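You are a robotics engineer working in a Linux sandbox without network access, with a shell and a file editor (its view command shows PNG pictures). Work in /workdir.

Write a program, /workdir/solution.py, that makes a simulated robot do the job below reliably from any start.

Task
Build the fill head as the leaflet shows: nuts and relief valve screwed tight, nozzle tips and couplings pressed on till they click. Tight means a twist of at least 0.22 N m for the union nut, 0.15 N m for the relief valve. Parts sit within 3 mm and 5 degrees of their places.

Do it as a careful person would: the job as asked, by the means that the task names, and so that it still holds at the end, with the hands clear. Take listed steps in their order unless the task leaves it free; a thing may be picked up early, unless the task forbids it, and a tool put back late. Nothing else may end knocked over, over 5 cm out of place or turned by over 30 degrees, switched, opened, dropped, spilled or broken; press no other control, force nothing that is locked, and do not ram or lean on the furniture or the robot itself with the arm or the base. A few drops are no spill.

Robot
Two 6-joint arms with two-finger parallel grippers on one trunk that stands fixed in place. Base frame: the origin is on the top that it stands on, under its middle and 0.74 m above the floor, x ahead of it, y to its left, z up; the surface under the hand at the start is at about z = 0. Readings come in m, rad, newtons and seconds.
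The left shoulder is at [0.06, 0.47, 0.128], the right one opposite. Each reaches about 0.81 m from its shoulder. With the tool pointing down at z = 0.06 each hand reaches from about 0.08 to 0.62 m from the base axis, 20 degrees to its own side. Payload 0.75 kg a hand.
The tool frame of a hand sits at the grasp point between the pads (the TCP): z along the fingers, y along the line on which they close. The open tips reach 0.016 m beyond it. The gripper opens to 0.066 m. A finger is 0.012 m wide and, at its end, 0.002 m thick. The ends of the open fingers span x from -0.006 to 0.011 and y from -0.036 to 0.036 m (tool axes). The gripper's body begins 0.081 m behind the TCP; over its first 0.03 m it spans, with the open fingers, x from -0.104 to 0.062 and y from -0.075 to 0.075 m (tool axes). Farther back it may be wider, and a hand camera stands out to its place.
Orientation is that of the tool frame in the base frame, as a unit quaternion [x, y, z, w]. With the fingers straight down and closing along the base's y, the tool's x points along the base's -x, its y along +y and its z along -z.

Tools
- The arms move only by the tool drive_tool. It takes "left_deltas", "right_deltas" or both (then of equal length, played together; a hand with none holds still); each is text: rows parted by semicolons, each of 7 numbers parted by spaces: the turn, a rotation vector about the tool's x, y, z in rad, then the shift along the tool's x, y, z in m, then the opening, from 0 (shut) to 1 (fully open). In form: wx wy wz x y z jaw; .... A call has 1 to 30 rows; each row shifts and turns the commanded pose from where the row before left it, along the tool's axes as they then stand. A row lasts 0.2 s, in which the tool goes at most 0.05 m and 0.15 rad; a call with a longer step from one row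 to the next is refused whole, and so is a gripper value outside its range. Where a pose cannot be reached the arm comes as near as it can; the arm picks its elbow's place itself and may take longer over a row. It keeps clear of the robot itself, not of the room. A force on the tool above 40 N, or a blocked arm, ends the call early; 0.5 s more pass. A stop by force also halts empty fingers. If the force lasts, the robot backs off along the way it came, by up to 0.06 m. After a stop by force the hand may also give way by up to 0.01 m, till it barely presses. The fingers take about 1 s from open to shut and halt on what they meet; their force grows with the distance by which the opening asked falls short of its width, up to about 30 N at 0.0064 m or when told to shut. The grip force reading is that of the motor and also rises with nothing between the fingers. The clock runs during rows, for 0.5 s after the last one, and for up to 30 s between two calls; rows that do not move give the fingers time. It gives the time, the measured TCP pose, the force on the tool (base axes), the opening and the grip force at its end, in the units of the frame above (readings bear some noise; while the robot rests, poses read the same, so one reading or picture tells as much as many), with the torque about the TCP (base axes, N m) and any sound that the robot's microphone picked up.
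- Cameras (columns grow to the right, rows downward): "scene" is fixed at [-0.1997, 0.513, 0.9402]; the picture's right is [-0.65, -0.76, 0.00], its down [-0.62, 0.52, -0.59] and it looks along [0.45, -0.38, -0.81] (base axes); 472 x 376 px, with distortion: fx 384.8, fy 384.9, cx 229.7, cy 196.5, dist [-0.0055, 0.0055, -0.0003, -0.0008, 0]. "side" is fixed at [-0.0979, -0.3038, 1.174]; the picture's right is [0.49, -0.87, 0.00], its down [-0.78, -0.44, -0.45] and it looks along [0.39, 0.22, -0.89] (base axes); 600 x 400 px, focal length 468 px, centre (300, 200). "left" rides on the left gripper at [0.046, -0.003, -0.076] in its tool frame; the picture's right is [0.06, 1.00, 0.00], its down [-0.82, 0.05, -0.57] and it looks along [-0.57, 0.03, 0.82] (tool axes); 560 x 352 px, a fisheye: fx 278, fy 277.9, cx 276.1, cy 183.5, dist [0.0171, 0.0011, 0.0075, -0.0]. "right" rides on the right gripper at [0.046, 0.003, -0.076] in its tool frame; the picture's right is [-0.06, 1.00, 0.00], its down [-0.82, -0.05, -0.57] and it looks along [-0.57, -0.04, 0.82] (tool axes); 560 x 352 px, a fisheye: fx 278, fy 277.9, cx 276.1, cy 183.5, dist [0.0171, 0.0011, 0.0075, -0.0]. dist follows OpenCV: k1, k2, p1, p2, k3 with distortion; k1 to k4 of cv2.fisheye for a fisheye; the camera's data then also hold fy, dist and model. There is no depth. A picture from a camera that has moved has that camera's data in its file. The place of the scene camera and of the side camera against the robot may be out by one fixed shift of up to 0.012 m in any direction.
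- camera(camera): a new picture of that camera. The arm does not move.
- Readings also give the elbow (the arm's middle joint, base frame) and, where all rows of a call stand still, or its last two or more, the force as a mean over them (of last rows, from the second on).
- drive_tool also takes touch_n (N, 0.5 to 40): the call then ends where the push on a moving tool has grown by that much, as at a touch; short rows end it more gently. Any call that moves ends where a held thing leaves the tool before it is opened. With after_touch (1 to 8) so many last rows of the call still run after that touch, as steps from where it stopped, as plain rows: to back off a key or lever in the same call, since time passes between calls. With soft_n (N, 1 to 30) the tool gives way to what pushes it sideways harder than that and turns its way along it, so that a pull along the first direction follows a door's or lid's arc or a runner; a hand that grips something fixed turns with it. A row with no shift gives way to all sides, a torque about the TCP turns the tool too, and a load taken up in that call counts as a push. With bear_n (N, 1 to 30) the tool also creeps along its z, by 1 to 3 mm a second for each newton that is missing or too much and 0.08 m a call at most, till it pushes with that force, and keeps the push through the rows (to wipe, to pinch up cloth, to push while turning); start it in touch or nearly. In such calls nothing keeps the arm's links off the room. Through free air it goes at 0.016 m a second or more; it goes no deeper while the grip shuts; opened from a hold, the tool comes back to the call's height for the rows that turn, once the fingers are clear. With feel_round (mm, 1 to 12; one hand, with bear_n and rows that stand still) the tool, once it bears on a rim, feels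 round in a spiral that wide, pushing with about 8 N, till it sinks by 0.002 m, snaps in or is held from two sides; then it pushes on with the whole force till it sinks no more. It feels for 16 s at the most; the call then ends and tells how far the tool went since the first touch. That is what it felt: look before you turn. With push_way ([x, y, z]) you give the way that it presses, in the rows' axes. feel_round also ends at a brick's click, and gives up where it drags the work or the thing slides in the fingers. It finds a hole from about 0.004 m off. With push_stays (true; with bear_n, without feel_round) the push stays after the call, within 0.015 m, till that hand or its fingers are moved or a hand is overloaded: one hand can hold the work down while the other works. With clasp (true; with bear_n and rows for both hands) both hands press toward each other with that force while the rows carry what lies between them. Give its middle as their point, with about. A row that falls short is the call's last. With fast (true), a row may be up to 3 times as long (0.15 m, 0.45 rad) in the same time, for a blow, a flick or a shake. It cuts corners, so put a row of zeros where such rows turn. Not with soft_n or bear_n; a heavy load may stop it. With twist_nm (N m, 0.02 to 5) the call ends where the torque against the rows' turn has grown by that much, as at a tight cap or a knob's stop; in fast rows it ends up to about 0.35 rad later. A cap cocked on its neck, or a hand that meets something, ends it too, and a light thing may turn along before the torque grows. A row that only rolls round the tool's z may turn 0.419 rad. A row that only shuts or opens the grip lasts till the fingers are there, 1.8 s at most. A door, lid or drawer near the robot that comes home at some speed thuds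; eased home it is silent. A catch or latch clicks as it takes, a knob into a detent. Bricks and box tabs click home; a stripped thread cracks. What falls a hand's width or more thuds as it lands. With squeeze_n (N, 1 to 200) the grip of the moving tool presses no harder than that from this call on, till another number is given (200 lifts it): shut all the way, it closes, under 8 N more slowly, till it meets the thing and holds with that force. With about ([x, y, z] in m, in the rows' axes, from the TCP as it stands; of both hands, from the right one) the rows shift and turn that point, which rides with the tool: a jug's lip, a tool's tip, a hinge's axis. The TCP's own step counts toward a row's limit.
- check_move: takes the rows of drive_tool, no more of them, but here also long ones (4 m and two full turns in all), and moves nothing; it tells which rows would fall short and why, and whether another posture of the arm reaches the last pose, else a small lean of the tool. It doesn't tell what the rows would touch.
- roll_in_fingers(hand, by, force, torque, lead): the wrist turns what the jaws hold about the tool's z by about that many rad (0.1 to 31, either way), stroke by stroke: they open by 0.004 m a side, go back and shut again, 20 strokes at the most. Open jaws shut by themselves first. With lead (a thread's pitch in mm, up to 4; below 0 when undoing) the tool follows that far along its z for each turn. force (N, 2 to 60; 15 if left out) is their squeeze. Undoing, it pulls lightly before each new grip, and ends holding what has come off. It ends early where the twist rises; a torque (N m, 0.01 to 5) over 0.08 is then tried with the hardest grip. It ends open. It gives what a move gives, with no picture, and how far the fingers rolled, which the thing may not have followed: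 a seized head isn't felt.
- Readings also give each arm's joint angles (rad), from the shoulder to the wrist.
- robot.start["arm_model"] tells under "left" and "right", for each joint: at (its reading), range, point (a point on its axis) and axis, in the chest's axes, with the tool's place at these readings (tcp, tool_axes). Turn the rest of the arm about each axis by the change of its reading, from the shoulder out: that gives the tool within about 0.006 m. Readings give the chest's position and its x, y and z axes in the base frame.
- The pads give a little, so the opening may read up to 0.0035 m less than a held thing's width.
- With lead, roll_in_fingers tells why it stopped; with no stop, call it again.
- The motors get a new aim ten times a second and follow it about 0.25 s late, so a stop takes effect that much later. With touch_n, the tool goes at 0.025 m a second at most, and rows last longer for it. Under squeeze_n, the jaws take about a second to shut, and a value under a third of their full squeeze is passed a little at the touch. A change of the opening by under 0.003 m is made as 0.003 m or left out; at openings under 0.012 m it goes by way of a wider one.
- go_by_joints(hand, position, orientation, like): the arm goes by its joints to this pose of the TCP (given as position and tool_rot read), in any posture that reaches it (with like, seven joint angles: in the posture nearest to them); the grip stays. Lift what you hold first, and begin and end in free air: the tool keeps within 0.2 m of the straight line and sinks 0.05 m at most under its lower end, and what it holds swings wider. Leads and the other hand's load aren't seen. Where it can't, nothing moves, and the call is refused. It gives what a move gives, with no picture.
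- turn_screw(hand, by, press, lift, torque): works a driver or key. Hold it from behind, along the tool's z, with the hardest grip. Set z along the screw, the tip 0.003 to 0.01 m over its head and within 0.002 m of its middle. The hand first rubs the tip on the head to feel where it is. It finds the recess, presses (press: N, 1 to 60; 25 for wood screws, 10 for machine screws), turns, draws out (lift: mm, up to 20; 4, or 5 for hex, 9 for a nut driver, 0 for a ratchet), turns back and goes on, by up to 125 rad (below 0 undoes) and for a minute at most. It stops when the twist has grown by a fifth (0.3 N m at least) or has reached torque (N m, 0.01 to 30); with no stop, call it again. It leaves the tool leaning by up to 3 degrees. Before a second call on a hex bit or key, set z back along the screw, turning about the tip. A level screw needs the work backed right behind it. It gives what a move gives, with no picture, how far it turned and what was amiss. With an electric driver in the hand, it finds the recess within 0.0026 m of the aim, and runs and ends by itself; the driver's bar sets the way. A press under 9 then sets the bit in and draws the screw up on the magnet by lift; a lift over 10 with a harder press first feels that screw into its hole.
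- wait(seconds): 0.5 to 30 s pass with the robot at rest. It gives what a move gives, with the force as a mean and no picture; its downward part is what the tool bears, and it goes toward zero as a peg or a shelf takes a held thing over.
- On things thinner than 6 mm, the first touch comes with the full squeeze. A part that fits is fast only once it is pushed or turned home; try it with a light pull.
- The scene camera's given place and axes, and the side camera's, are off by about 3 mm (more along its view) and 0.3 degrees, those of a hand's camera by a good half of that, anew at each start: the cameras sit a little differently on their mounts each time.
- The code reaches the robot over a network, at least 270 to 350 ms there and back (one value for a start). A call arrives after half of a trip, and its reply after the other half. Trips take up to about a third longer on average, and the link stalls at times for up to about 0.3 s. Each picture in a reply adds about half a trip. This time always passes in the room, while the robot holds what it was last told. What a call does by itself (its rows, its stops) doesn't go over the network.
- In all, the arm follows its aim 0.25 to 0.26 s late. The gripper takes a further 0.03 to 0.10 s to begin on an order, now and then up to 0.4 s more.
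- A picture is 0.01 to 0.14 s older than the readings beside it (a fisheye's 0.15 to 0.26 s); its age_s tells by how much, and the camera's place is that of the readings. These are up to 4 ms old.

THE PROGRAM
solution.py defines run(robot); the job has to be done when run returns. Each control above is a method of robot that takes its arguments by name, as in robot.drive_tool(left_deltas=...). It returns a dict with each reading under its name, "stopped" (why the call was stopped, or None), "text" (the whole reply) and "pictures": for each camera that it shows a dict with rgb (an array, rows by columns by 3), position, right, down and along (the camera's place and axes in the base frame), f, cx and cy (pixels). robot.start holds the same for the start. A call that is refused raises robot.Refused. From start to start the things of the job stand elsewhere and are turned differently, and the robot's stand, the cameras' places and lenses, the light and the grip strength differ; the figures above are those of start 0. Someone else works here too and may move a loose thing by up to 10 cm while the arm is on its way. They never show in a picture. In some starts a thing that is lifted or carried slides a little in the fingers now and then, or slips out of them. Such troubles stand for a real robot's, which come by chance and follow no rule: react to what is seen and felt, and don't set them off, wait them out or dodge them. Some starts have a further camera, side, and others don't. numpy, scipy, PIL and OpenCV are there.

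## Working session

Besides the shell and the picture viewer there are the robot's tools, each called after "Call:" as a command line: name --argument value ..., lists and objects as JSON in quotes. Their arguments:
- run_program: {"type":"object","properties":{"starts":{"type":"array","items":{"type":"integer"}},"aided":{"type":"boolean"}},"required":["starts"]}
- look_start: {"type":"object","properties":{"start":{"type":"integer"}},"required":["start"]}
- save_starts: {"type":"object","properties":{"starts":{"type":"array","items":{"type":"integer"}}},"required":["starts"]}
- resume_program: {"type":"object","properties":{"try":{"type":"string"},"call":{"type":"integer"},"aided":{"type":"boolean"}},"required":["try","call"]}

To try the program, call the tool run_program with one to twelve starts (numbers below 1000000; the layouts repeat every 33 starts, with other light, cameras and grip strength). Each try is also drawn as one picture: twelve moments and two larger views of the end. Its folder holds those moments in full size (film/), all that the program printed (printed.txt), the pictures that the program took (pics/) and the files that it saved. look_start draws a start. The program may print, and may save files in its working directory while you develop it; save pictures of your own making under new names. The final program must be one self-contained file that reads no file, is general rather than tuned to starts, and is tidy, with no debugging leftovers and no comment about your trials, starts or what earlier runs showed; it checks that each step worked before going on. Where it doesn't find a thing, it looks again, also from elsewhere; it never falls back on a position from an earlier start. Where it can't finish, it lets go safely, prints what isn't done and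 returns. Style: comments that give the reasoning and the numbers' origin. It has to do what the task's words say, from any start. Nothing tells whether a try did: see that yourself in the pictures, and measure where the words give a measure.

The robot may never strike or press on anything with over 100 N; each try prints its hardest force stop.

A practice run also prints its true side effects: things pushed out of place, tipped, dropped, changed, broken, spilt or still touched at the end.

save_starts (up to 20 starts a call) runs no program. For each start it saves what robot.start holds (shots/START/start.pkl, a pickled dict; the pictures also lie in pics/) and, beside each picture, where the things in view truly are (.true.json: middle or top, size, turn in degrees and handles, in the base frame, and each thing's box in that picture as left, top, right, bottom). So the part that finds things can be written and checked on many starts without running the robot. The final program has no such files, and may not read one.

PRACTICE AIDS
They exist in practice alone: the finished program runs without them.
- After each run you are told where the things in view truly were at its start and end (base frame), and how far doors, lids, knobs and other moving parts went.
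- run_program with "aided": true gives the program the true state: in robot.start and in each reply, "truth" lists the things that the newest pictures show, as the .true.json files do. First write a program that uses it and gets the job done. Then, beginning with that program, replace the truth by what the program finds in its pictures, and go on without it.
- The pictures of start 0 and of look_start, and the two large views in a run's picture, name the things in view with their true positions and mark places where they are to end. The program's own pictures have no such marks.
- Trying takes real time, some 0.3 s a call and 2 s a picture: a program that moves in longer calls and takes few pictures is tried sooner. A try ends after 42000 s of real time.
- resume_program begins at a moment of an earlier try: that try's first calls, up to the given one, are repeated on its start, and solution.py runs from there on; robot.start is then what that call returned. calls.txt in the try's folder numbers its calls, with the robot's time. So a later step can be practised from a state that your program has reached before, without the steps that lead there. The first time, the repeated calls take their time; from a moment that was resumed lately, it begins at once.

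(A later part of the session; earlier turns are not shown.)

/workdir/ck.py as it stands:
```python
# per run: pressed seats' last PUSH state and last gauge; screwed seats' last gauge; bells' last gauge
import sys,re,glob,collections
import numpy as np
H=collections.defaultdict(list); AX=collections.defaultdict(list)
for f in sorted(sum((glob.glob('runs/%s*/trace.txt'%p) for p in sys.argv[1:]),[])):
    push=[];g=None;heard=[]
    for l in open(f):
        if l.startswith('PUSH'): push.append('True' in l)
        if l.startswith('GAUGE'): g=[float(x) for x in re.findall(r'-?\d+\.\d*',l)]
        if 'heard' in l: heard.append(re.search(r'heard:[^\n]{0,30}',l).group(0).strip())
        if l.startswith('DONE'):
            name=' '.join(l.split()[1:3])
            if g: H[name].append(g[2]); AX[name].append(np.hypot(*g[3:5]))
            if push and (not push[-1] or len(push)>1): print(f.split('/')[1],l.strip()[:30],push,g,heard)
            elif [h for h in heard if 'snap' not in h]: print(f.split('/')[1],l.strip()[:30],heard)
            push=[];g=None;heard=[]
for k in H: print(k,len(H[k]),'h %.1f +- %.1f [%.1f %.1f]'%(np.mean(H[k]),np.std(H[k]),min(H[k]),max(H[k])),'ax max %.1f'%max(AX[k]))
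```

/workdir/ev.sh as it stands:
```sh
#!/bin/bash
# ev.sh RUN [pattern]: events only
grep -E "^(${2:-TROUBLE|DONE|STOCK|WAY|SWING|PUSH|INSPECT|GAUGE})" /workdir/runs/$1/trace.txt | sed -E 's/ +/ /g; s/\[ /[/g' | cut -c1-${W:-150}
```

Call:
run_program --starts '[82,84,98,102,104,106,107,109]'

```text
start 82: the program ran to its end; ended at 2677 s after 1283 calls; force stops 2, the hardest at 40 N; side effects: none; picture: runs/055_start82/film.png
truly, at the start (base frame, m): fill tube middle [0.312, 0.306, 0.066], turned -62.0 degrees; can bell middle [0.467, -0.171, 0.015], turned -135.0 degrees; fill tube middle [0.332, 0.266, 0.066], turned -62.0 degrees; can bell middle [0.391, -0.06, 0.015], turned 23.0 degrees; fill tube middle [0.353, 0.226, 0.066], turned -62.0 degrees; can bell middle [0.482, -0.572, 0.015], turned 140.0 degrees; fill tube middle [0.374, 0.186, 0.066], turned -62.0 degrees; can bell middle [0.394, -0.333, 0.015], turned 105.0 degrees; union nut middle [0.462, 0.294, 0.009], turned -167.0 degrees; nozzle tip middle [0.363, -0.264, 0.009], turned 158.0 degrees; union nut middle [0.429, 0.075, 0.009], turned -152.0 degrees; nozzle tip middle [0.182, -0.339, 0.009], turned 135.0 degrees; union nut middle [0.145, -0.105, 0.009], turned 71.0 degrees; nozzle tip middle [0.433, -0.499, 0.009], turned -176.0 degrees; union nut middle [0.21, 0.128, 0.009], turned -39.0 degrees; nozzle tip middle [0.295, -0.532, 0.009], turned 28.0 degrees
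truly, at the end (base frame, m): fill tube middle [0.332, 0.025, 0.102], turned -80.0 degrees; can bell middle [0.333, -0.185, 0.081], turned -142.0 degrees; fill tube middle [0.332, -0.045, 0.102], turned -146.0 degrees; can bell middle [0.332, -0.114, 0.081], turned 96.0 degrees; fill tube middle [0.332, -0.115, 0.102], turned -61.0 degrees; can bell middle [0.331, 0.025, 0.081], turned -134.0 degrees; fill tube middle [0.332, -0.185, 0.102], turned -165.0 degrees; can bell middle [0.332, -0.045, 0.081], turned 138.0 degrees; union nut middle [0.332, 0.025, 0.057], turned 113.0 degrees; nozzle tip middle [0.332, -0.115, 0.16], turned 65.0 degrees; union nut middle [0.332, -0.115, 0.057], turned -63.0 degrees; nozzle tip middle [0.332, -0.185, 0.16], turned 153.0 degrees; union nut middle [0.332, -0.185, 0.057], turned 128.0 degrees; nozzle tip middle [0.332, -0.045, 0.16], turned 67.0 degrees; union nut middle [0.332, -0.045, 0.057], turned -115.0 degrees; nozzle tip middle [0.332, 0.026, 0.16], turned 69.0 degrees
The fill head is complete.

start 84: the program ran to its end; ended at 2842 s after 1368 calls; force stops 1, the hardest at 40 N; side effects: none; picture: runs/055_start84/film.png
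truly, at the start (base frame, m): fill tube middle [0.497, 0.415, 0.066], turned -116.0 degrees; can bell middle [0.084, -0.289, 0.015], turned -165.0 degrees; fill tube middle [0.478, 0.374, 0.066], turned -116.0 degrees; can bell middle [0.384, -0.212, 0.015], turned -8.0 degrees; fill tube middle [0.458, 0.334, 0.066], turned -116.0 degrees; can bell middle [0.411, -0.483, 0.015], turned 5.0 degrees; fill tube middle [0.439, 0.293, 0.066], turned -116.0 degrees; can bell middle [0.443, -0.301, 0.015], turned 0.0 degrees; union nut middle [0.467, -0.063, 0.009], turned -110.0 degrees; nozzle tip middle [0.212, -0.458, 0.009], turned -32.0 degrees; union nut middle [0.439, 0.068, 0.009], turned -148.0 degrees; nozzle tip middle [0.535, -0.264, 0.009], turned 165.0 degrees; union nut middle [0.284, 0.313, 0.009], turned 96.0 degrees; nozzle tip middle [0.38, -0.281, 0.009], turned 168.0 degrees; union nut middle [0.242, 0.083, 0.009], turned 87.0 degrees; nozzle tip middle [0.392, -0.042, 0.009], turned -79.0 degrees
truly, at the end (base frame, m): fill tube middle [0.332, 0.125, 0.102], turned -154.0 degrees; can bell middle [0.333, 0.055, 0.081], turned 35.0 degrees; fill tube middle [0.332, 0.055, 0.102], turned -160.0 degrees; can bell middle [0.332, -0.085, 0.081], turned 7.0 degrees; fill tube middle [0.332, -0.015, 0.102], turned -159.0 degrees; can bell middle [0.332, 0.125, 0.081], turned 100.0 degrees; fill tube middle [0.332, -0.086, 0.102], turned -160.0 degrees; can bell middle [0.332, -0.015, 0.081], turned 40.0 degrees; union nut middle [0.332, -0.085, 0.057], turned -104.0 degrees; nozzle tip middle [0.332, 0.125, 0.16], turned 13.0 degrees; union nut middle [0.332, 0.055, 0.057], turned -79.0 degrees; nozzle tip middle [0.332, 0.055, 0.16], turned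 -6.0 degrees; union nut middle [0.332, 0.125, 0.057], turned -158.0 degrees; nozzle tip middle [0.332, -0.015, 0.16], turned 50.0 degrees; union nut middle [0.332, -0.015, 0.057], turned 92.0 degrees; nozzle tip middle [0.332, -0.086, 0.16], turned -5.0 degrees
relief valve: the nozzle tip lies another way round
The fill head is complete.

start 98: the program ran to its end; ended at 3262 s after 1535 calls; force stops 1, the hardest at 40 N; side effects: none; picture: runs/055_start98/film.png
truly, at the start (base frame, m): fill tube middle [0.47, 0.352, 0.066], turned -101.0 degrees; can bell middle [0.442, -0.172, 0.015], turned -52.0 degrees; fill tube middle [0.462, 0.308, 0.066], turned -101.0 degrees; can bell middle [0.476, -0.362, 0.015], turned -128.0 degrees; fill tube middle [0.453, 0.264, 0.066], turned -101.0 degrees; can bell middle [0.288, -0.219, 0.015], turned 98.0 degrees; fill tube middle [0.444, 0.22, 0.066], turned -101.0 degrees; can bell middle [0.326, -0.474, 0.015], turned -145.0 degrees; union nut middle [0.399, -0.041, 0.009], turned 180.0 degrees; nozzle tip middle [0.307, -0.335, 0.009], turned 122.0 degrees; union nut middle [0.394, 0.054, 0.009], turned -5.0 degrees; nozzle tip middle [0.205, -0.025, 0.009], turned 159.0 degrees; union nut middle [0.274, 0.443, 0.009], turned 153.0 degrees; nozzle tip middle [0.217, -0.24, 0.009], turned -47.0 degrees; union nut middle [0.424, 0.49, 0.009], turned -46.0 degrees; nozzle tip middle [0.403, -0.332, 0.009], turned 78.0 degrees
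truly, at the end (base frame, m): fill tube middle [0.332, 0.125, 0.102], turned -140.0 degrees; can bell middle [0.332, -0.084, 0.081], turned -35.0 degrees; fill tube middle [0.332, 0.055, 0.102], turned -142.0 degrees; can bell middle [0.332, 0.055, 0.081], turned 145.0 degrees; fill tube middle [0.332, -0.015, 0.102], turned -142.0 degrees; can bell middle [0.332, -0.015, 0.081], turned 120.0 degrees; fill tube middle [0.332, -0.085, 0.102], turned -166.0 degrees; can bell middle [0.332, 0.125, 0.081], turned -28.0 degrees; union nut middle [0.332, -0.085, 0.057], turned 145.0 degrees; nozzle tip middle [0.332, 0.055, 0.16], turned 112.0 degrees; union nut middle [0.332, -0.015, 0.057], turned -165.0 degrees; nozzle tip middle [0.332, -0.085, 0.16], turned 43.0 degrees; union nut middle [0.332, 0.055, 0.057], turned 101.0 degrees; nozzle tip middle [0.332, -0.015, 0.16], turned 69.0 degrees; union nut middle [0.332, 0.125, 0.057], turned 9.0 degrees; nozzle tip middle [0.332, 0.125, 0.16], turned 12.0 degrees
union nut 3: the union nut is not where it was
nozzle tip 2: the nozzle tip 2 isn't seen on its seat
nozzle tip 2: the nozzle tip 2 has come off
The fill head is complete.

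start 102: the program ran to its end; ended at 2457 s after 1170 calls; force stops 0; side effects: none; picture: runs/055_start102/film.png
truly, at the start (base frame, m): fill tube middle [0.271, 0.404, 0.066], turned -55.0 degrees; can bell middle [0.334, -0.272, 0.015], turned 2.0 degrees; fill tube middle [0.297, 0.367, 0.066], turned -55.0 degrees; can bell middle [0.46, -0.369, 0.015], turned -5.0 degrees; fill tube middle [0.322, 0.329, 0.066], turned -55.0 degrees; can bell middle [0.41, -0.04, 0.015], turned 29.0 degrees; fill tube middle [0.348, 0.292, 0.066], turned -55.0 degrees; can bell middle [0.578, -0.209, 0.015], turned 25.0 degrees; union nut middle [0.129, 0.009, 0.009], turned 180.0 degrees; nozzle tip middle [0.131, -0.138, 0.009], turned -81.0 degrees; union nut middle [0.435, 0.228, 0.009], turned -121.0 degrees; nozzle tip middle [0.192, -0.126, 0.009], turned 73.0 degrees; union nut middle [0.403, 0.037, 0.009], turned -120.0 degrees; nozzle tip middle [0.538, -0.322, 0.009], turned 169.0 degrees; union nut middle [0.444, 0.373, 0.009], turned 77.0 degrees; nozzle tip middle [0.463, -0.431, 0.009], turned 34.0 degrees
truly, at the end (base frame, m): fill tube middle [0.332, 0.125, 0.102], turned -86.0 degrees; can bell middle [0.331, -0.015, 0.081], turned 16.0 degrees; fill tube middle [0.332, 0.055, 0.102], turned -70.0 degrees; can bell middle [0.332, 0.125, 0.081], turned 72.0 degrees; fill tube middle [0.332, -0.015, 0.102], turned -81.0 degrees; can bell middle [0.333, -0.086, 0.081], turned 48.0 degrees; fill tube middle [0.332, -0.085, 0.102], turned -140.0 degrees; can bell middle [0.332, 0.055, 0.081], turned 46.0 degrees; union nut middle [0.332, -0.015, 0.057], turned -110.0 degrees; nozzle tip middle [0.332, -0.015, 0.16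], turned 65.0 degrees; union nut middle [0.332, 0.055, 0.057], turned -109.0 degrees; nozzle tip middle [0.332, -0.085, 0.16], turned -47.0 degrees; union nut middle [0.332, -0.085, 0.057], turned -136.0 degrees; nozzle tip middle [0.332, 0.055, 0.16], turned 106.0 degrees; union nut middle [0.332, 0.125, 0.057], turned 20.0 degrees; nozzle tip middle [0.332, 0.125, 0.16], turned 9.0 degrees
The fill head is complete.

start 104: the program ran to its end; ended at 2547 s after 1208 calls; force stops 0; side effects: none; picture: runs/055_start104/film.png
truly, at the start (base frame, m): fill tube middle [0.338, 0.396, 0.066], turned -75.0 degrees; can bell middle [0.362, -0.198, 0.015], turned -163.0 degrees; fill tube middle [0.349, 0.352, 0.066], turned -75.0 degrees; can bell middle [0.091, -0.32, 0.015], turned -3.0 degrees; fill tube middle [0.361, 0.308, 0.066], turned -75.0 degrees; can bell middle [0.539, -0.239, 0.015], turned 24.0 degrees; fill tube middle [0.372, 0.265, 0.066], turned -75.0 degrees; can bell middle [0.498, -0.34, 0.015], turned 176.0 degrees; union nut middle [0.456, 0.246, 0.009], turned -154.0 degrees; nozzle tip middle [0.252, -0.235, 0.009], turned -162.0 degrees; union nut middle [0.186, 0.015, 0.009], turned -135.0 degrees; nozzle tip middle [0.437, -0.265, 0.009], turned -174.0 degrees; union nut middle [0.167, 0.367, 0.009], turned -142.0 degrees; nozzle tip middle [0.473, -0.189, 0.009], turned -33.0 degrees; union nut middle [0.159, 0.092, 0.009], turned -31.0 degrees; nozzle tip middle [0.305, -0.386, 0.009], turned 90.0 degrees
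truly, at the end (base frame, m): fill tube middle [0.332, 0.125, 0.102], turned -114.0 degrees; can bell middle [0.331, -0.085, 0.081], turned -170.0 degrees; fill tube middle [0.332, 0.055, 0.102], turned -129.0 degrees; can bell middle [0.331, 0.125, 0.081], turned 23.0 degrees; fill tube middle [0.332, -0.015, 0.102], turned -86.0 degrees; can bell middle [0.332, -0.015, 0.081], turned -5.0 degrees; fill tube middle [0.332, -0.085, 0.102], turned -158.0 degrees; can bell middle [0.332, 0.056, 0.081], turned 130.0 degrees; union nut middle [0.332, 0.055, 0.057], turned -162.0 degrees; nozzle tip middle [0.332, -0.085, 0.16], turned 57.0 degrees; union nut middle [0.332, -0.085, 0.057], turned -148.0 degrees; nozzle tip middle [0.332, 0.055, 0.16], turned 134.0 degrees; union nut middle [0.332, 0.125, 0.057], turned -97.0 degrees; nozzle tip middle [0.332, -0.015, 0.16], turned 143.0 degrees; union nut middle [0.332, -0.015, 0.057], turned -120.0 degrees; nozzle tip middle [0.332, 0.125, 0.16], turned 1.0 degrees
The fill head is complete.

start 106: the program ran to its end; ended at 3004 s after 1373 calls; force stops 0; side effects: none; picture: runs/055_start106/film.png
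truly, at the start (base frame, m): fill tube middle [0.358, 0.405, 0.066], turned -85.0 degrees; can bell middle [0.394, -0.007, 0.015], turned 73.0 degrees; fill tube middle [0.362, 0.36, 0.066], turned -85.0 degrees; can bell middle [0.181, -0.143, 0.015], turned 108.0 degrees; fill tube middle [0.365, 0.315, 0.066], turned -85.0 degrees; can bell middle [0.336, -0.531, 0.015], turned 156.0 degrees; fill tube middle [0.369, 0.27, 0.066], turned -85.0 degrees; can bell middle [0.524, -0.309, 0.015], turned -117.0 degrees; union nut middle [0.18, 0.252, 0.009], turned -23.0 degrees; nozzle tip middle [0.395, -0.339, 0.009], turned 102.0 degrees; union nut middle [0.484, 0.358, 0.009], turned -28.0 degrees; nozzle tip middle [0.179, -0.226, 0.009], turned 134.0 degrees; union nut middle [0.466, 0.178, 0.009], turned -152.0 degrees; nozzle tip middle [0.471, -0.2, 0.009], turned 73.0 degrees; union nut middle [0.398, 0.101, 0.009], turned -165.0 degrees; nozzle tip middle [0.166, -0.047, 0.009], turned -61.0 degrees
truly, at the end (base frame, m): fill tube middle [0.332, 0.125, 0.102], turned -128.0 degrees; can bell middle [0.331, -0.085, 0.081], turned 149.0 degrees; fill tube middle [0.332, 0.055, 0.102], turned -139.0 degrees; can bell middle [0.332, -0.015, 0.081], turned 88.0 degrees; fill tube middle [0.332, -0.015, 0.102], turned -139.0 degrees; can bell middle [0.332, 0.125, 0.081], turned -33.0 degrees; fill tube middle [0.332, -0.085, 0.102], turned -167.0 degrees; can bell middle [0.332, 0.056, 0.081], turned -142.0 degrees; union nut middle [0.332, 0.055, 0.057], turned -71.0 degrees; nozzle tip middle [0.332, 0.125, 0.16], turned -1.0 degrees; union nut middle [0.332, 0.125, 0.057], turned 41.0 degrees; nozzle tip middle [0.332, 0.055, 0.16], turned -10.0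 degrees; union nut middle [0.332, -0.015, 0.057], turned 5.0 degrees; nozzle tip middle [0.332, -0.015, 0.16], turned -8.0 degrees; union nut middle [0.332, -0.085, 0.057], turned -46.0 degrees; nozzle tip middle [0.332, -0.085, 0.16], turned 1.0 degrees
relief valve: the relief valve has slipped out of the fingers
can bell 1: the can bell has slipped out of the fingers
The fill head is complete.

start 107: the program ran to its end; ended at 2830 s after 1415 calls; force stops 0; side effects: none; picture: runs/055_start107/film.png
truly, at the start (base frame, m): fill tube middle [0.31, 0.411, 0.066], turned -95.0 degrees; can bell middle [0.523, -0.429, 0.015], turned 24.0 degrees; fill tube middle [0.306, 0.367, 0.066], turned -95.0 degrees; can bell middle [0.328, -0.242, 0.015], turned 70.0 degrees; fill tube middle [0.303, 0.322, 0.066], turned -95.0 degrees; can bell middle [0.403, 0.085, 0.015], turned 47.0 degrees; fill tube middle [0.299, 0.277, 0.066], turned -95.0 degrees; can bell middle [0.202, -0.353, 0.015], turned -95.0 degrees; union nut middle [0.453, 0.171, 0.009], turned 126.0 degrees; nozzle tip middle [0.124, -0.178, 0.009], turned -116.0 degrees; union nut middle [0.382, 0.23, 0.009], turned -164.0 degrees; nozzle tip middle [0.469, -0.189, 0.009], turned 176.0 degrees; union nut middle [0.16, 0.235, 0.009], turned -58.0 degrees; nozzle tip middle [0.434, -0.108, 0.009], turned -42.0 degrees; union nut middle [0.213, 0.412, 0.009], turned 168.0 degrees; nozzle tip middle [0.304, -0.427, 0.009], turned -40.0 degrees
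truly, at the end (base frame, m): fill tube middle [0.332, 0.125, 0.102], turned -123.0 degrees; can bell middle [0.332, 0.125, 0.081], turned 148.0 degrees; fill tube middle [0.332, 0.055, 0.102], turned -152.0 degrees; can bell middle [0.331, -0.085, 0.081], turned 88.0 degrees; fill tube middle [0.332, -0.015, 0.102], turned -157.0 degrees; can bell middle [0.332, -0.015, 0.081], turned 77.0 degrees; fill tube middle [0.332, -0.085, 0.102], turned -164.0 degrees; can bell middle [0.332, 0.056, 0.081], turned 144.0 degrees; union nut middle [0.332, -0.085, 0.057], turned -155.0 degrees; nozzle tip middle [0.332, 0.055, 0.16], turned -165.0 degrees; union nut middle [0.332, -0.015, 0.057], turned 99.0 degrees; nozzle tip middle [0.331, -0.016, 0.16], turned 82.0 degrees; union nut middle [0.332, 0.055, 0.057], turned -79.0 degrees; nozzle tip middle [0.332, -0.085, 0.16], turned -8.0 degrees; union nut middle [0.332, 0.125, 0.057], turned -81.0 degrees; nozzle tip middle [0.332, 0.125, 0.16], turned -22.0 degrees
The fill head is complete.

start 109: the program ran to its end; ended at 2705 s after 1290 calls; force stops 0; side effects: none; picture: runs/055_start109/film.png
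truly, at the start (base frame, m): fill tube middle [0.422, 0.382, 0.066], turned -67.0 degrees; can bell middle [0.261, -0.224, 0.015], turned 87.0 degrees; fill tube middle [0.44, 0.34, 0.066], turned -67.0 degrees; can bell middle [0.479, -0.171, 0.015], turned -70.0 degrees; fill tube middle [0.457, 0.299, 0.066], turned -67.0 degrees; can bell middle [0.398, -0.049, 0.015], turned 173.0 degrees; fill tube middle [0.475, 0.257, 0.066], turned -67.0 degrees; can bell middle [0.513, -0.337, 0.015], turned 63.0 degrees; union nut middle [0.223, 0.333, 0.009], turned -64.0 degrees; nozzle tip middle [0.422, -0.366, 0.009], turned 159.0 degrees; union nut middle [0.394, 0.077, 0.009], turned 115.0 degrees; nozzle tip middle [0.188, -0.135, 0.009], turned -75.0 degrees; union nut middle [0.438, 0.167, 0.009], turned 92.0 degrees; nozzle tip middle [0.609, -0.319, 0.009], turned -22.0 degrees; union nut middle [0.322, 0.475, 0.009], turned -17.0 degrees; nozzle tip middle [0.408, -0.313, 0.009], turned -73.0 degrees
truly, at the end (base frame, m): fill tube middle [0.332, 0.125, 0.102], turned -114.0 degrees; can bell middle [0.331, 0.055, 0.081], turned -15.0 degrees; fill tube middle [0.332, 0.055, 0.102], turned -82.0 degrees; can bell middle [0.332, -0.015, 0.081], turned -45.0 degrees; fill tube middle [0.332, -0.015, 0.102], turned -89.0 degrees; can bell middle [0.331, -0.085, 0.081], turned -123.0 degrees; fill tube middle [0.332, -0.085, 0.102], turned -157.0 degrees; can bell middle [0.332, 0.125, 0.081], turned 168.0 degrees; union nut middle [0.332, 0.055, 0.057], turned 40.0 degrees; nozzle tip middle [0.331, 0.055, 0.16], turned 2.0 degrees; union nut middle [0.332, -0.085, 0.057], turned -126.0 degrees; nozzle tip middle [0.332, -0.085, 0.16], turned 39.0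 degrees; union nut middle [0.332, -0.015, 0.057], turned 151.0 degrees; nozzle tip middle [0.331, 0.125, 0.16], turned -14.0 degrees; union nut middle [0.332, 0.125, 0.057], turned 49.0 degrees; nozzle tip middle [0.332, -0.015, 0.16], turned 39.0 degrees
can bell 1: the can bell is not where it was
The fill head is complete.
```

```bash
cd /workdir; rm -rf runs/055*/pics; sed -i 's/ stops so far: [0-9]*, the hardest at [0-9]* N//' runs/055*/trace.txt; python ck.py 055; echo; python ck.py 053 052
```

```text
055_start104 DONE black coupling on BEER 12 [True, True] [0.1, 0.4, 1.1, 0.1, 0.1] ['heard: snap']
055_start106 DONE black coupling on BEER 13 [True, True] [0.2, -0.2, 0.7, 0.1, -0.3] ['heard: snap']
055_start109 DONE black coupling on BEER 12 [True, True] [0.1, -0.3, 1.0, 0.0, -0.2] ['heard: snap']
055_start82 DONE black coupling on BEER 12 [True, True] [-0.0, 0.1, 1.0, -0.2, -0.0] ['heard: snap']
055_start84 DONE nozzle tip 3 1107 2360s c [False, True] [0.0, 0.3, -0.9, 0.1, 0.4] ['heard: snap']
055_start98 DONE nozzle tip 2 1314 2844s c [False, False, True] [-0.3, -0.3, 0.5, 1.6, 1.1] ['heard: snap']
relief valve 8 h -0.2 +- 0.2 [-0.6 0.1] ax max 1.2
fill tube 32 h -0.3 +- 0.5 [-2.1 0.4] ax max 1.1
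union nut 32 h -0.2 +- 0.3 [-0.9 0.9] ax max 0.6
can bell 32 h 0.4 +- 0.4 [-0.5 1.1] ax max 0.8
nozzle tip 32 h -0.0 +- 0.5 [-1.0 1.0] ax max 1.9
grey coupling 8 h 0.5 +- 0.2 [0.0 0.7] ax max 0.8
black coupling 8 h 1.0 +- 0.2 [0.7 1.3] ax max 1.3

052_start61 DONE black coupling on BEER 15 [True, True] [0.2, 0.3, 0.3, -0.1, 0.1] ['heard: snap']
052_start62 DONE black coupling on BEER 13 [True, True] [0.3, 0.3, 1.2, -0.0, -0.6] ['heard: snap']
052_start63 DONE black coupling on BEER 13 [True, True] [0.1, 0.2, 0.7, 0.2, -0.2] ['heard: snap']
052_start65 DONE black coupling on BEER 12 [True, True] [0.1, 0.7, -0.6, 0.2, -0.4] ['heard: snap']
052_start67 DONE black coupling on BEER 13 [True, True] [-0.7, 0.1, 0.8, 0.8, 0.0] ['heard: snap']
052_start68 DONE can bell 2 1166 2578s cpu ['heard: thud, thud stopped in row 16']
053_start73 DONE black coupling on BEER 14 [False, True] [0.0, 0.2, 0.8, 0.6, -0.3] ['heard: snap']
053_start74 DONE nozzle tip 3 1272 2542s c [False, False, False, False, False, True] [-0.2, -0.4, 0.4, -0.3, -0.3] ['heard: snap']
053_start75 DONE black coupling on BEER 14 [True, True] [0.3, 0.7, 1.1, 0.7, -0.7] ['heard: snap']
053_start76 DONE nozzle tip 3 1297 2735s c [False, True] [0.0, -0.1, -0.1, 0.3, 0.5] ['heard: snap']
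053_start78 DONE black coupling on BEER 14 [True, True] [0.4, 0.1, 0.7, 0.1, -0.2] ['heard: snap']
relief valve 16 h -0.1 +- 0.3 [-0.6 0.5] ax max 1.4
fill tube 64 h -0.3 +- 0.4 [-1.3 1.0] ax max 0.7
union nut 64 h -0.2 +- 0.3 [-1.1 0.5] ax max 0.8
can bell 64 h 0.5 +- 0.3 [-0.1 1.5] ax max 0.8
nozzle tip 64 h 0.2 +- 0.5 [-0.9 1.1] ax max 1.7
grey coupling 16 h 0.5 +- 0.1 [0.2 0.8] ax max 0.8
black coupling 16 h 0.6 +- 0.5 [-0.6 1.5] ax max 1.1
```

```bash
cd /workdir; ./ev.sh 055_start98 'TROUBLE|DONE|PUSH|INSPECT|GAUGE|SINK|WAY' | tail -50
```

```text
SINK nozzle tip 0.3 of -1.0 F19
WAY nozzle tip 3 [140. -160. 12.] r-12(1.1+1.2)
SINK nozzle tip 7.8 of 7.0 F6
PUSH clicked True
GAUGE nozzle tip 3 [-0.2 -0. -0.3] ax [1.1 0.6]
DONE nozzle tip 3 1133 2475s cpu 112 mem 276
WAY nozzle tip 2 [304. -337. 9.] r-52(2.5+2.6) > l0(0.7+1.2)
SINK nozzle tip 2.1 of -1.0 F9
WAY nozzle tip 2 [99. 101. 12.] l0(0.7+1.2)
SINK nozzle tip 8.2 of 7.0 F7
PUSH clicked False
TROUBLE the nozzle tip 2 isn't seen on its seat < gauge fit bring step assemble
GAUGE nozzle tip 2 [-0.9 1.5 4.3] ax [-0.7 2.2]
INSPECT True
PUSH clicked False
TROUBLE the nozzle tip 2 isn't seen on its seat < gauge inspect press step assemble
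INSPECT False
TROUBLE the nozzle tip 2 has come off < press step assemble run run
WAY nozzle tip 2 [326. 58. 166.] l12(0.9+1.5)
SINK nozzle tip 8.2 of 7.0 F6
PUSH clicked True
GAUGE nozzle tip 2 [-0.3 -0.3 0.5] ax [1.6 1.1]
DONE nozzle tip 2 1314 2844s cpu 135 mem 278
WAY nozzle tip 1 [400. -334. 9.] r-52(2.4+2.6) > l12(1.2+1.3)
SINK nozzle tip 1.6 of -1.0 F9
WAY nozzle tip 1 [99. 100. 12.] l12(1.2+1.3)
SINK nozzle tip 7.6 of 7.0 F6
PUSH clicked True
GAUGE nozzle tip 1 [-0.3 -0.1 -0.6] ax [0.8 -0. ]
DONE nozzle tip 1 1364 2944s cpu 140 mem 278
WAY grey coupling on GAS [97. -338. 12.] r106(1.4+0.7) > r37(4.4+1.9) > r0(0.5+2.3)
SINK coupling 2.9 of -1.0 F15
WAY grey coupling on GAS [162. -1. 13.] r37(4.3+1.9) > r0(0.5+2.3)
SINK coupling 0.8 of -1.0 F17
WAY grey coupling on GAS [160. -181. 24.] r0(0.4+2.3)
SINK coupling 6.8 of 6.0 F10
PUSH clicked True
GAUGE grey coupling on GAS [0.5 -0.7 0.7] ax [0.4 0.6]
DONE grey coupling on GAS 1437 3079s cpu 153 mem 278
WAY black coupling on BEER [364. -265. 10.] r-90(0.8+0.5) > l37(5.1+1.9) > l0(0.5+2.3)
SINK coupling 2.8 of -1.0 F16
WAY black coupling on BEER [161. 1. 13.] r-90(0.4+0.5) > l37(5.1+1.9) > l0(0.5+2.3)
SINK coupling 1.7 of -1.0 F14
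WAY black coupling on BEER [159. 1. 13.] l37(4.8+1.9) > l0(0.5+2.3)
SINK coupling -0.8 of -1.0 F11
WAY black coupling on BEER [160. 178. 24.] l0(0.5+2.3)
SINK coupling 7.3 of 6.0 F10
PUSH clicked True
GAUGE black coupling on BEER [0.7 0. 0.8] ax [-1.1 -0.4]
DONE black coupling on BEER 1533 3254s cpu 175 mem 278
```

```bash
cd /workdir; cat pq.py; cat pr.py; cat tt.sh; grep -n "PUSH\|nozzle tip 2" runs/055_start98/trace.txt | head -30
```

```text
# every push: posture and outcome
from off import *
import re
arm=load('053_start74').arms; A={a.side:a for a in arm}; R=[]
for f in sorted(sum((glob.glob('runs/%s*/trace.txt'%p) for p in sys.argv[1:]),[])):
    run=f.split('/')[1]; M={m['n']:m for m in pickle.load(open('runs/%s/log.pkl'%run,'rb'))['moves']}
    rows=[]; first=False; kind=''
    for l in open(f):
        if l.startswith('WAY'): kind=l.split()[1]
        if l.startswith('SINK'): first=True; rows=[]
        if l.startswith(('GAUGE','    v')): first=False; rows=[]
        m=re.match(r'\s+(\d+) \d+s ([lr]) ',l)
        if m: rows.append((int(m.group(1)),'snap' in l))
        if l.startswith('PUSH') and rows:
            m=M[rows[0][0] if first else rows[-3][0]]; a=A[m['side']]; T=a.forward(m['q']); rad=heading(T[:3,3]-a.shoulder)
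            R.append((run,kind,first,'True' in l,m['q'][2],np.degrees(np.arccos(-T[2,2])),np.degrees(abs((heading(T[:3,1])-rad+np.pi/2)%np.pi-np.pi/2)),len(rows)))
for r in R:
    if r[1]=='nozzle' and not(r[2] and r[3]): print(r[0][-11:],'first' if r[2] else 'press',r[3],'q2 %.2f tilt %.0f closing %.0f n%d'%r[4:])
F=np.array([r[3:] for r in R if r[1]=='nozzle' and r[2]],float)
for lo,hi in((0,.8),(.8,1),(1,1.2),(1.2,1.5),(1.5,3)):
    for t in(0,1):
        s=F[(F[:,1]>=lo)&(F[:,1]<hi)&((F[:,2]>7)==t)]
        if len(s): print(lo,hi,'tilted' if t else 'upright',len(s),'fail',int((s[:,0]==0).sum()),'steps %.1f'%s[:,4].mean(),'closing',np.percentile(s[:,3],[10,50,90]))
# tip pushes: radial drift of the foot and of the aim, and the joints' errors
from off import *
import re
arm=load('053_start74').arms; A={a.side:a for a in arm}; R=[]
for f in sorted(sum((glob.glob('runs/%s*/trace.txt'%p) for p in sys.argv[1:]),[])):
    run=f.split('/')[1]; M={m['n']:m for m in pickle.load(open('runs/%s/log.pkl'%run,'rb'))['moves']}
    rows=[]; first=False; kind=''
    for l in open(f):
        if l.startswith('WAY'): kind=l.split()[1]
        if l.startswith('SINK'): first=True; rows=[]
        if l.startswith(('GAUGE','    v')): first=False; rows=[]
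        m=re.match(r'\s+(\d+) \d+s ([lr]) .* F \[\s*(-?\d+)\s+(-?\d+)\s+(-?\d+)\]',l)
        if m: rows.append((int(m.group(1)),'snap' in l,int(m.group(5))))
        if l.startswith('PUSH') and rows and first and kind=='nozzle' and len(rows)>4:
            ms=[M[r[0]] for r in rows[:-1]]; a=A[ms[0]['side']]; T=a.forward(ms[0]['q0']); rad=unit((T[:3,3]-a.shoulder)*[1,1,0]); p=PAD+10*MM*Z
            d=[(apply(a.forward(m['q']),p)-apply(T,p))@rad*1e3 for m in ms]; s=[(apply(a.forward(m['aim']),p)-apply(T,p))@rad*1e3 for m in ms]
            z=[(apply(a.forward(m['q']),p)-apply(T,p))[2]*1e3 for m in ms]
            e=[(m['q']-m['aim'])[[1,2,4]]*1e3 for m in ms]
            R.append(dict(run=run,ok='True' in l,tilt=np.degrees(np.arcsin(T[:3,2]@rad)),q2=ms[0]['q'][2],d=d,s=s,z=z,e=e,F=[r[2] for r in rows[:-1]],snap=[r[1] for r in rows[:-1]]))
def col(S,k,i): return [r[k][i] for r in S if len(r[k])>i and not any(r['snap'][:i+1])]
for name,S in (('upright',[r for r in R if abs(r['tilt'])<7]),('tilted ok',[r for r in R if r['tilt']>7 and r['ok']]),('tilted bad',[r for r in R if r['tilt']>7 and not r['ok']]),('back',[r for r in R if r['tilt']<-7])):
    print(name,len(S))
    for i in range(8):
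        if col(S,'d',i): print('  F%d n%d read %.0f drift %.1f+-%.1f aim %.1f z %.1f'%(6+3*i,len(col(S,'d',i)),np.mean(col(S,'F',i)),np.mean(col(S,'d',i)),np.std(col(S,'d',i)),np.mean(col(S,'s',i)),np.mean(col(S,'z',i))),'q-aim',np.mean(col(S,'e',i),0).round(1))
#!/bin/bash
# tt.sh RUN [from-call] [to-call]: compact trace
awk -v a=${2:-0} -v b=${3:-99999} '/^  [0-9]/{n=$1} n>=a && n<=b' /workdir/runs/$1/trace.txt | sed -E 's/ +/ /g; s/\[ /[/g; s/ Mz [-0-9.]+//; s/sight_manifold/M/; s/stops so far: [0-9]+, the hardest at [0-9]+ N//' | cut -c1-${W:-150}
1936:PUSH clicked True
1997:PUSH clicked True
2006:WAY nozzle tip 2 [ 304. -337.    9.] r-52(2.5+2.6) > l0(0.7+1.2)
2022:SINK nozzle tip 2.1 of -1.0 F9
2028:WAY nozzle tip 2 [ 99. 101.  12.] l0(0.7+1.2)
2062:PUSH clicked False
2067:TROUBLE the nozzle tip 2 isn't seen on its seat < gauge fit bring step assemble
2075:GAUGE nozzle tip 2 [-0.9  1.5  4.3] ax [-0.7  2.2]
2097:PUSH clicked False
2104:TROUBLE the nozzle tip 2 isn't seen on its seat < gauge inspect press step assemble
2131:TROUBLE the nozzle tip 2 has come off < press step assemble run run
2258:WAY nozzle tip 2 [326.  58. 166.] l12(0.9+1.5)
2286:PUSH clicked True
2291:GAUGE nozzle tip 2 [-0.3 -0.3  0.5] ax [1.6 1.1]
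2293:DONE nozzle tip 2 1314 2844s cpu 135 mem 278
2294:=== checkpoint 1314 nozzle tip 2
2352:PUSH clicked True
2443:PUSH clicked True
2586:PUSH clicked True
```

```bash
cd /workdir; sed -n 2028,2135p runs/055_start98/trace.txt | sed -E 's/ +/ /g; s/\[ /[/g; s/sight_manifold/M/' | cut -c1-170; python pr.py 055; python pq.py 055
```

```text
WAY nozzle tip 2 [99. 101. 12.] l0(0.7+1.2)
 1150 2516s r [299 -599 274] off [-0.8 0.9 3.7] w28.1 g0 F [8 -3 5] Mz 0.01 
 1151 2521s l [99 98 63] off [-0.6 -0. 2.4] w27.9 g0 F [0 -1 4] Mz 0.03 
 v227 M n19 sh0.68 q0.68 d [0.3 2.8 -0.9] ax [0.1 -0.3 -0. ]
 v227 fit_of n60 sh1.00 q0.83 d [0.5 0.8 0.5] ax [0.4 0.2 -0. ]
 v227 fit_of n49 sh0.79 q0.71 d [0.5 2.1 -4.1] ax [-0.2 -2.9 0.1]
 1153 2524s l [99 101 23] off [-1. 1.6 -0.9] w27.9 g0 F [-1 -2 4] Mz 0.07 
 1154 2526s l [101 100 23] off [0.9 0.6 -0.9] w27.9 g0 F [0 1 3] Mz 0.08 
 1155 2527s l [101 99 24] off [1.2 0.5 -0.4] w27.9 g0 F [1 -2 4] Mz 0.02 
 1156 2529s l [101 97 23] off [0.9 -1.9 -0.9] w27.9 g0 F [0 1 2] Mz 0.03 
 1157 2531s l [100 99 24] off [0.5 0.6 -0.4] w27.9 g0 F [0 -3 3] Mz 0.02 
 1158 2532s l [99 99 22] off [-1. -0.3 1.4] w27.9 g0 F [1 -1 4] Mz 0.00 
 1159 2534s l [99 99 20] off [-1.2 -0. 0. ] w16.6 g28 F [1 3 5] Mz 0.04 
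 1160 2536s l [98 99 60] off [-1.3 -0.1 -0.3] w16.6 g28 F [0 0 -6] Mz 0.02 
 v228 held n37 q0.56/0.55 pad [-0.3 0. 1.6] lean 0.9 
 1162 2540s l [332 50 195] off [1.1 -1.2 -0.5] w16.6 g28 F [10 -17 5] Mz -0.03 
 1163 2541s l [331 51 185] off [0.5 0.4 0.2] w16.6 g28 F [9 -15 4] Mz 0.01 
 v229 M n57 sh0.98 q0.84 d [-0.6 -0.4 0.6] ax [0.1 0.1 -0. ]
 v229 held n38 q0.57/0.59 
 1165 2544s l [329 51 185] off [-1.5 -0. -0.3] w16.6 g28 F [8 -14 4] Mz -0.04 
 1166 2546s l [330 50 187] off [-0.1 -1. 1.7] w16.6 g28 F [8 -13 5] Mz -0.02 
 1167 2547s l [332 52 184] off [1.7 0.7 -0.8] w16.6 g28 F [9 -15 5] Mz -0.03 
 1168 2549s l [330 51 184] off [0. -0.1 -1. ] w16.6 g28 F [9 -14 4] Mz -0.03 
 1169 2551s l [330 52 178] off [-0.5 1.3 1.3] w16.6 g28 F [9 -16 4] Mz -0.04 
 1170 2552s l [330 52 178] off [-0.7 1.5 5. ] w16.6 g28 F [8 -14 7] Mz -0.01 
SINK nozzle tip 8.2 of 7.0 F7
 1171 2553s l [329 53 178] off [-0.4 0.4 0.6] w16.6 g28 F [10 -14 13] Mz 0.02 
 1172 2555s l [328 54 175] off [-0.9 1.1 -1.3] w16.6 g28 F [5 -9 9] Mz 0.01 
 1173 2556s l [329 54 175] off [0.2 0. 0.5] w16.5 g28 F [6 -10 18] Mz -0.01 
 1174 2557s l [329 54 174] off [-0.1 0.2 0.5] w16.5 g28 F [6 -9 20] Mz 0.00 
 1175 2558s l [329 54 174] off [0.1 0.2 0.7] w16.5 g28 F [5 -7 30] Mz -0.05 
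 1176 2560s l [328 55 173] off [-0.2 0.4 0.2] w16.5 g28 F [5 -8 34] Mz -0.04 
 1177 2561s l [329 54 165] off [0.1 -0.4 -6.8] w16.0 g28 F [6 -8 28] Mz 0.00 
 1178 2563s l [329 54 165] off [-1.8 3. 0. ] w15.7 g28 F [-9 16 -5] Mz 0.02 
PUSH clicked False
 1179 2564s l [330 52 167] off [-0.6 1.3 2.1] w27.7 g0 F [-8 13 -5] Mz 0.01 
 1180 2566s l [330 52 181] off [-0.6 1.1 1.1] w27.7 g0 F [-8 13 -5] Mz 0.01 
 v230 M n52 sh1.00 q0.82 d [0. -0.2 0.2] ax [-0. 0. -0.]
 v230 gauge n19 sh0.31 q0.27 d [-0.4 0.7 0.8] ax [0.8 -1.4 -0. ]
TROUBLE the nozzle tip 2 isn't seen on its seat < gauge fit bring step assemble
=== checkpoint 1181 trouble
 1182 2568s l [329 53 199] off [-0.6 0.9 3.5] w27.7 g0 F [-1 4 -7] Mz 0.04 
 1183 2571s l [330 52 206] off [-0.2 -0.4 -3. ] w27.7 g0 F [8 -13 4] Mz -0.06 
 v231 M n57 sh0.98 q0.85 d [-0.2 0.2 0. ] ax [0. -0. -0.]
 1185 2574s l [330 53 178] off [0.1 0.4 -1. ] w27.7 g0 F [2 -3 5] Mz 0.01 
 v232 M n52 sh0.96 q0.83 d [0.2 0.1 -0.3] ax [-0. -0. -0.]
 v232 gauge n32 sh0.48 q0.37 d [-0.9 1.5 -2.7] ax [-0.7 2.2 -0. ]
GAUGE nozzle tip 2 [-0.9 1.5 4.3] ax [-0.7 2.2]
 1187 2577s l [329 52 208] off [-0.9 -0.3 -0.7] w27.7 g0 F [-1 2 -6] Mz 0.03 
INSPECT True
 1188 2580s l [331 49 217] off [0.2 -1.3 3.6] w11.7 g0 F [9 -15 6] Mz -0.02 
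 v233 M n45 sh1.00 q0.97 d [-0.3 -0.8 0.9] ax [-0. 0.1 -0. ]
 1190 2582s l [331 50 195] off [0.1 -0.8 -3.1] w11.7 g0 F [10 -16 6] Mz -0.05 
 v234 M n46 sh1.00 q0.94 d [0. 0.1 0. ] ax [-0. -0. -0.]
 1192 2584s l [330 50 196] off [-0.4 -0.6 -2.5] w11.7 g0 F [4 -8 -1] Mz -0.02 
 1193 2586s l [332 51 201] off [1.7 0.3 2.6] w11.7 g0 F [3 -5 -1] Mz -0.02 
 1194 2588s l [331 50 198] off [-0.3 -0.3 0.2] w11.7 g0 F [10 -16 5] Mz 0.01 
 1195 2589s l [330 51 193] off [-1.1 0.7 0.6] w11.7 g0 F [10 -14 5] Mz 0.01 
 1196 2590s l [329 52 189] off [-0.4 1. -2.8] w12.6 g3 F [6 -8 9] Mz 0.02 
 1197 2592s l [329 53 188] off [-0. 0.7 -0. ] w13.3 g4 F [7 -12 18] Mz -0.04 
 1198 2593s l [329 53 188] off [-0.1 0.2 0.8] w13.5 g5 F [8 -10 20] Mz -0.01 
 1199 2594s l [329 54 188] off [-0.2 0.6 0.9] w13.7 g5 F [6 -10 22] Mz 0.01 
 1200 2595s l [329 54 187] off [-0.1 0.3 0.9] w13.7 g6 F [6 -7 24] Mz 0.01 
 1201 2597s l [329 54 187] off [-0. 0.2 0.8] w13.9 g8 F [4 -6 26] Mz -0.04 
 1202 2598s l [329 54 187] off [-0. 0.2 0.8] w13.9 g8 F [5 -6 30] Mz -0.06 
 1203 2600s l [328 55 187] off [-0.2 0.3 1. ] w13.9 g8 F [7 -9 34] Mz -0.04 
 1204 2601s l [328 55 187] off [-0.1 0.4 0.9] w14.2 g10 F [7 -10 37] Mz 0.01 
 1205 2602s l [328 56 188] off [0. 0. 0.] w13.8 g8 F [-4 4 1] Mz 0.01 stopped in row 2 (left hand): the force on the tool passed its limit at 40 N (the readings are from 
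 1206 2604s l [331 50 190] off [0. 0. 0.] w11.1 g1 F [3 -4 3] Mz 0.06 stopped in row 2 (left hand): the held thing left the tool; the commanded pose is now the measured o
PUSH clicked False
 1207 2606s l [331 49 214] off [0.4 -0.6 0.5] w10.8 g0 F [-9 14 -7] Mz -0.02
 1208 2609s l [330 52 208] off [-0. -0.5 -1.3] w27.8 g0 F [8 -13 5] Mz -0.05
 v235 M n55 sh1.00 q0.88 d [-0.3 0.3 -0.1] ax [0. -0.1 -0. ]
 1210 2612s l [330 53 179] off [0.6 0.5 0.7] w27.8 g0 F [1 -4 4] Mz -0.01
 v236 M n50 sh0.98 q0.86 d [-0.4 0.3 0. ] ax [0. -0. -0.]
 v236 gauge n23 sh0.35 q0.31 d [-0.5 0.9 -2.4] ax [-0.6 1.8 -0. ]
TROUBLE the nozzle tip 2 isn't seen on its seat < gauge inspect press step assemble
 v235 perched n61 sh1.00 q0.95 d [-0.2 -0.3 -1.3] ax [-25.6 19.3 -2.8]
 v235 perched n60 sh1.00 q0.96 d [0.1 -0.3 -1.5] ax [-19.2 6.9 -2.9]
 v235 perched n60 sh1.00 q0.95 d [0.1 -0.3 -1.4] ax [-5.1 6.8 -2.9]
 v235 perched n60 sh1.00 q0.95 d [0.1 -0.2 -1.3] ax [1.9 19. -2.9]
 v235 perched n61 sh1.00 q0.96 d [0.1 -0.2 -1.3] ax [-5.2 31.2 -2.9]
 v235 perched n61 sh1.00 q0.95 d [0.1 -0.3 -1.4] ax [-19.3 31.3 -2.9]
 v235 perched n42 sh1.00 q0.94 d [-0. -0.4 -1.4] ax [-41.7 19.5 3.7]
 v235 perched n60 sh1.00 q0.95 d [-0.2 -0.4 -1.3] ax [-26.4 -6.4 3.8]
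 v235 perched n40 sh1.00 q0.95 d [0.2 -0.6 -1.4] ax [2.4 -5.9 3.4]
 v235 perched n44 sh1.00 q0.94 d [0.2 -0.3 -1.4] ax [17.5 19.1 3.7]
 v235 perched n56 sh0.95 q0.85 d [0.8 0.3 -0.6] ax [-0.1 44.3 3.3]
 v235 perched n21 sh0.33 q0.32 d [-2.4 1.9 1.8] ax [2.5 21.3 5.5]
 v235 perched n61 sh1.00 q0.94 d [-0.2 -0.3 0.1] ax [-25.5 19.4 -2.8]
 v235 perched n60 sh1.00 q0.95 d [-0. -0.3 0.1] ax [-19. 6.9 -2.8]
 v235 perched n60 sh1.00 q0.95 d [0.1 -0.3 0.1] ax [-5.1 6.8 -2.9]
 v235 perched n60 sh1.00 q0.96 d [0.1 -0.3 0.1] ax [1.9 19. -2.9]
 v235 perched n61 sh1.00 q0.96 d [0.1 -0.3 0.1] ax [-5.2 31.3 -2.9]
 v235 perched n61 sh1.00 q0.95 d [0.1 -0.3 0. ] ax [-19.3 31.3 -2.9]
 v235 perched n61 sh1.00 q0.94 d [-0.3 -0.4 0.2] ax [-41.2 19.5 3.8]
 v235 perched n61 sh1.00 q0.94 d [-0.2 -0.4 0.2] ax [-26.3 -6.4 3.8]
 v235 perched n43 sh1.00 q0.94 d [0.1 -0.3 0.1] ax [2.8 -6.7 3.7]
 v235 perched n40 sh1.00 q0.95 d [0.3 -0.5 0.1] ax [17.2 19.7 3.4]
 v235 perched n61 sh1.00 q0.95 d [0.2 -0.3 0. ] ax [2.6 44.9 3.8]
 v235 perched n21 sh0.32 q0.31 d [-2.2 1.7 2.4] ax [3.1 20.2 5.2]
 1212 2616s l [330 53 207] off [-0.1 0.1 -2.2] w27.8 g0 F [0 0 -6] Mz -0.07
INSPECT False
TROUBLE the nozzle tip 2 has come off < press step assemble run run
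=== checkpoint 1212 trouble
 1213 2621s l [299 602 272] off [-1.1 2. 2.5] w27.8 g0 F [9 4 3] Mz 0.03
 1214 2628s l [239 199 231] off [-0.7 -1.2 1. ] w65.8 g0 F [1 -2 6] Mz 0.07
 v237 M n149 sh0.94 q0.82 d [-0.6 0.3 -1.1] ax [0. -0.1 -0. ]
upright 23
  F6 n23 read 11 drift -0.1+-0.1 aim 0.0 z -1.9 q-aim [-0.4  3.7 -3.2]
  F9 n19 read 15 drift -0.2+-0.4 aim -0.2 z -3.5 q-aim [-1.1  3.8 -3.7]
  F12 n13 read 18 drift -0.2+-0.4 aim -0.3 z -4.6 q-aim [-2.5  4.9 -5.6]
  F15 n7 read 20 drift -0.5+-0.5 aim -0.3 z -5.1 q-aim [-3.1  5.9 -5.6]
  F18 n3 read 22 drift -0.9+-0.6 aim -0.8 z -6.2 q-aim [-2.6  7.3 -7.1]
  F21 n1 read 34 drift -1.9+-0.0 aim -1.6 z -4.7 q-aim [ -8.9  13.9 -13.8]
  F24 n1 read 28 drift -1.4+-0.0 aim -1.9 z -12.5 q-aim [ -0.8  24.  -27.1]
tilted ok 8
  F6 n8 read 12 drift -0.2+-0.2 aim 0.0 z -2.6 q-aim [ 0.2  4.7 -3.6]
  F9 n7 read 15 drift -0.3+-0.2 aim -0.3 z -3.0 q-aim [ 0.1 -1.2  1.3]
  F12 n5 read 18 drift -0.6+-0.3 aim -0.3 z -4.0 q-aim [-1.3  1.8 -0.8]
  F15 n5 read 23 drift -0.8+-0.3 aim -0.6 z -4.9 q-aim [-2.4  3.6 -3.2]
  F18 n4 read 24 drift -1.4+-0.6 aim -0.9 z -6.9 q-aim [-0.4  2.8 -0.5]
  F21 n3 read 26 drift -2.0+-0.2 aim -1.1 z -9.1 q-aim [0.7 3.8 0.3]
  F24 n2 read 26 drift -2.5+-0.0 aim -2.1 z -9.9 q-aim [-0.4  2.5 -0.8]
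tilted bad 1
  F6 n1 read 12 drift -0.2+-0.0 aim 0.0 z -2.8 q-aim [-1.   7.6 -6.6]
  F9 n1 read 15 drift -0.5+-0.0 aim -0.2 z -3.5 q-aim [-0.9  0.3  0.9]
  F12 n1 read 20 drift -1.0+-0.0 aim -0.5 z -4.8 q-aim [ 0.5 -0.2  2.4]
  F15 n1 read 25 drift -1.2+-0.0 aim -0.9 z -5.1 q-aim [-1.7  0.4  0.6]
  F18 n1 read 21 drift -1.7+-0.0 aim -1.2 z -6.5 q-aim [-3.9  7.9 -6.3]
  F21 n1 read 27 drift -2.2+-0.0 aim -1.7 z -9.6 q-aim [ 1.6  3.8 -1.5]
  F24 n1 read 27 drift -2.6+-0.0 aim -2.2 z -11.9 q-aim [ 0.   4.  -2.3]
back 1
  F6 n1 read 12 drift -0.2+-0.0 aim 0.0 z -3.4 q-aim [-0.7  9.1 -8.4]
  F9 n1 read 15 drift 0.1+-0.0 aim -0.2 z -4.6 q-aim [ 1.1 -1.1 -0. ]
  F12 n1 read 19 drift 0.0+-0.0 aim 0.1 z -7.4 q-aim [-0.9  7.3 -7.4]
055_start84 first False q2 1.12 tilt 13 closing 89 n8
055_start84 press True q2 0.72 tilt 1 closing 14 n16
055_start98 first False q2 1.08 tilt 4 closing 87 n8
055_start98 press False q2 1.15 tilt 7 closing 87 n15
1 1.2 upright 9 fail 1 steps 7.8 closing [84.97 87.2  88.14]
1 1.2 tilted 9 fail 1 steps 7.4 closing [68.49 87.93 89.22]
1.2 1.5 upright 12 fail 0 steps 6.9 closing [83.45 85.98 87.21]
1.2 1.5 tilted 2 fail 0 steps 7.5 closing [78.4  79.46 80.52]
1.5 3 upright 1 fail 0 steps 7.0 closing [86.39 86.39 86.39]
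```

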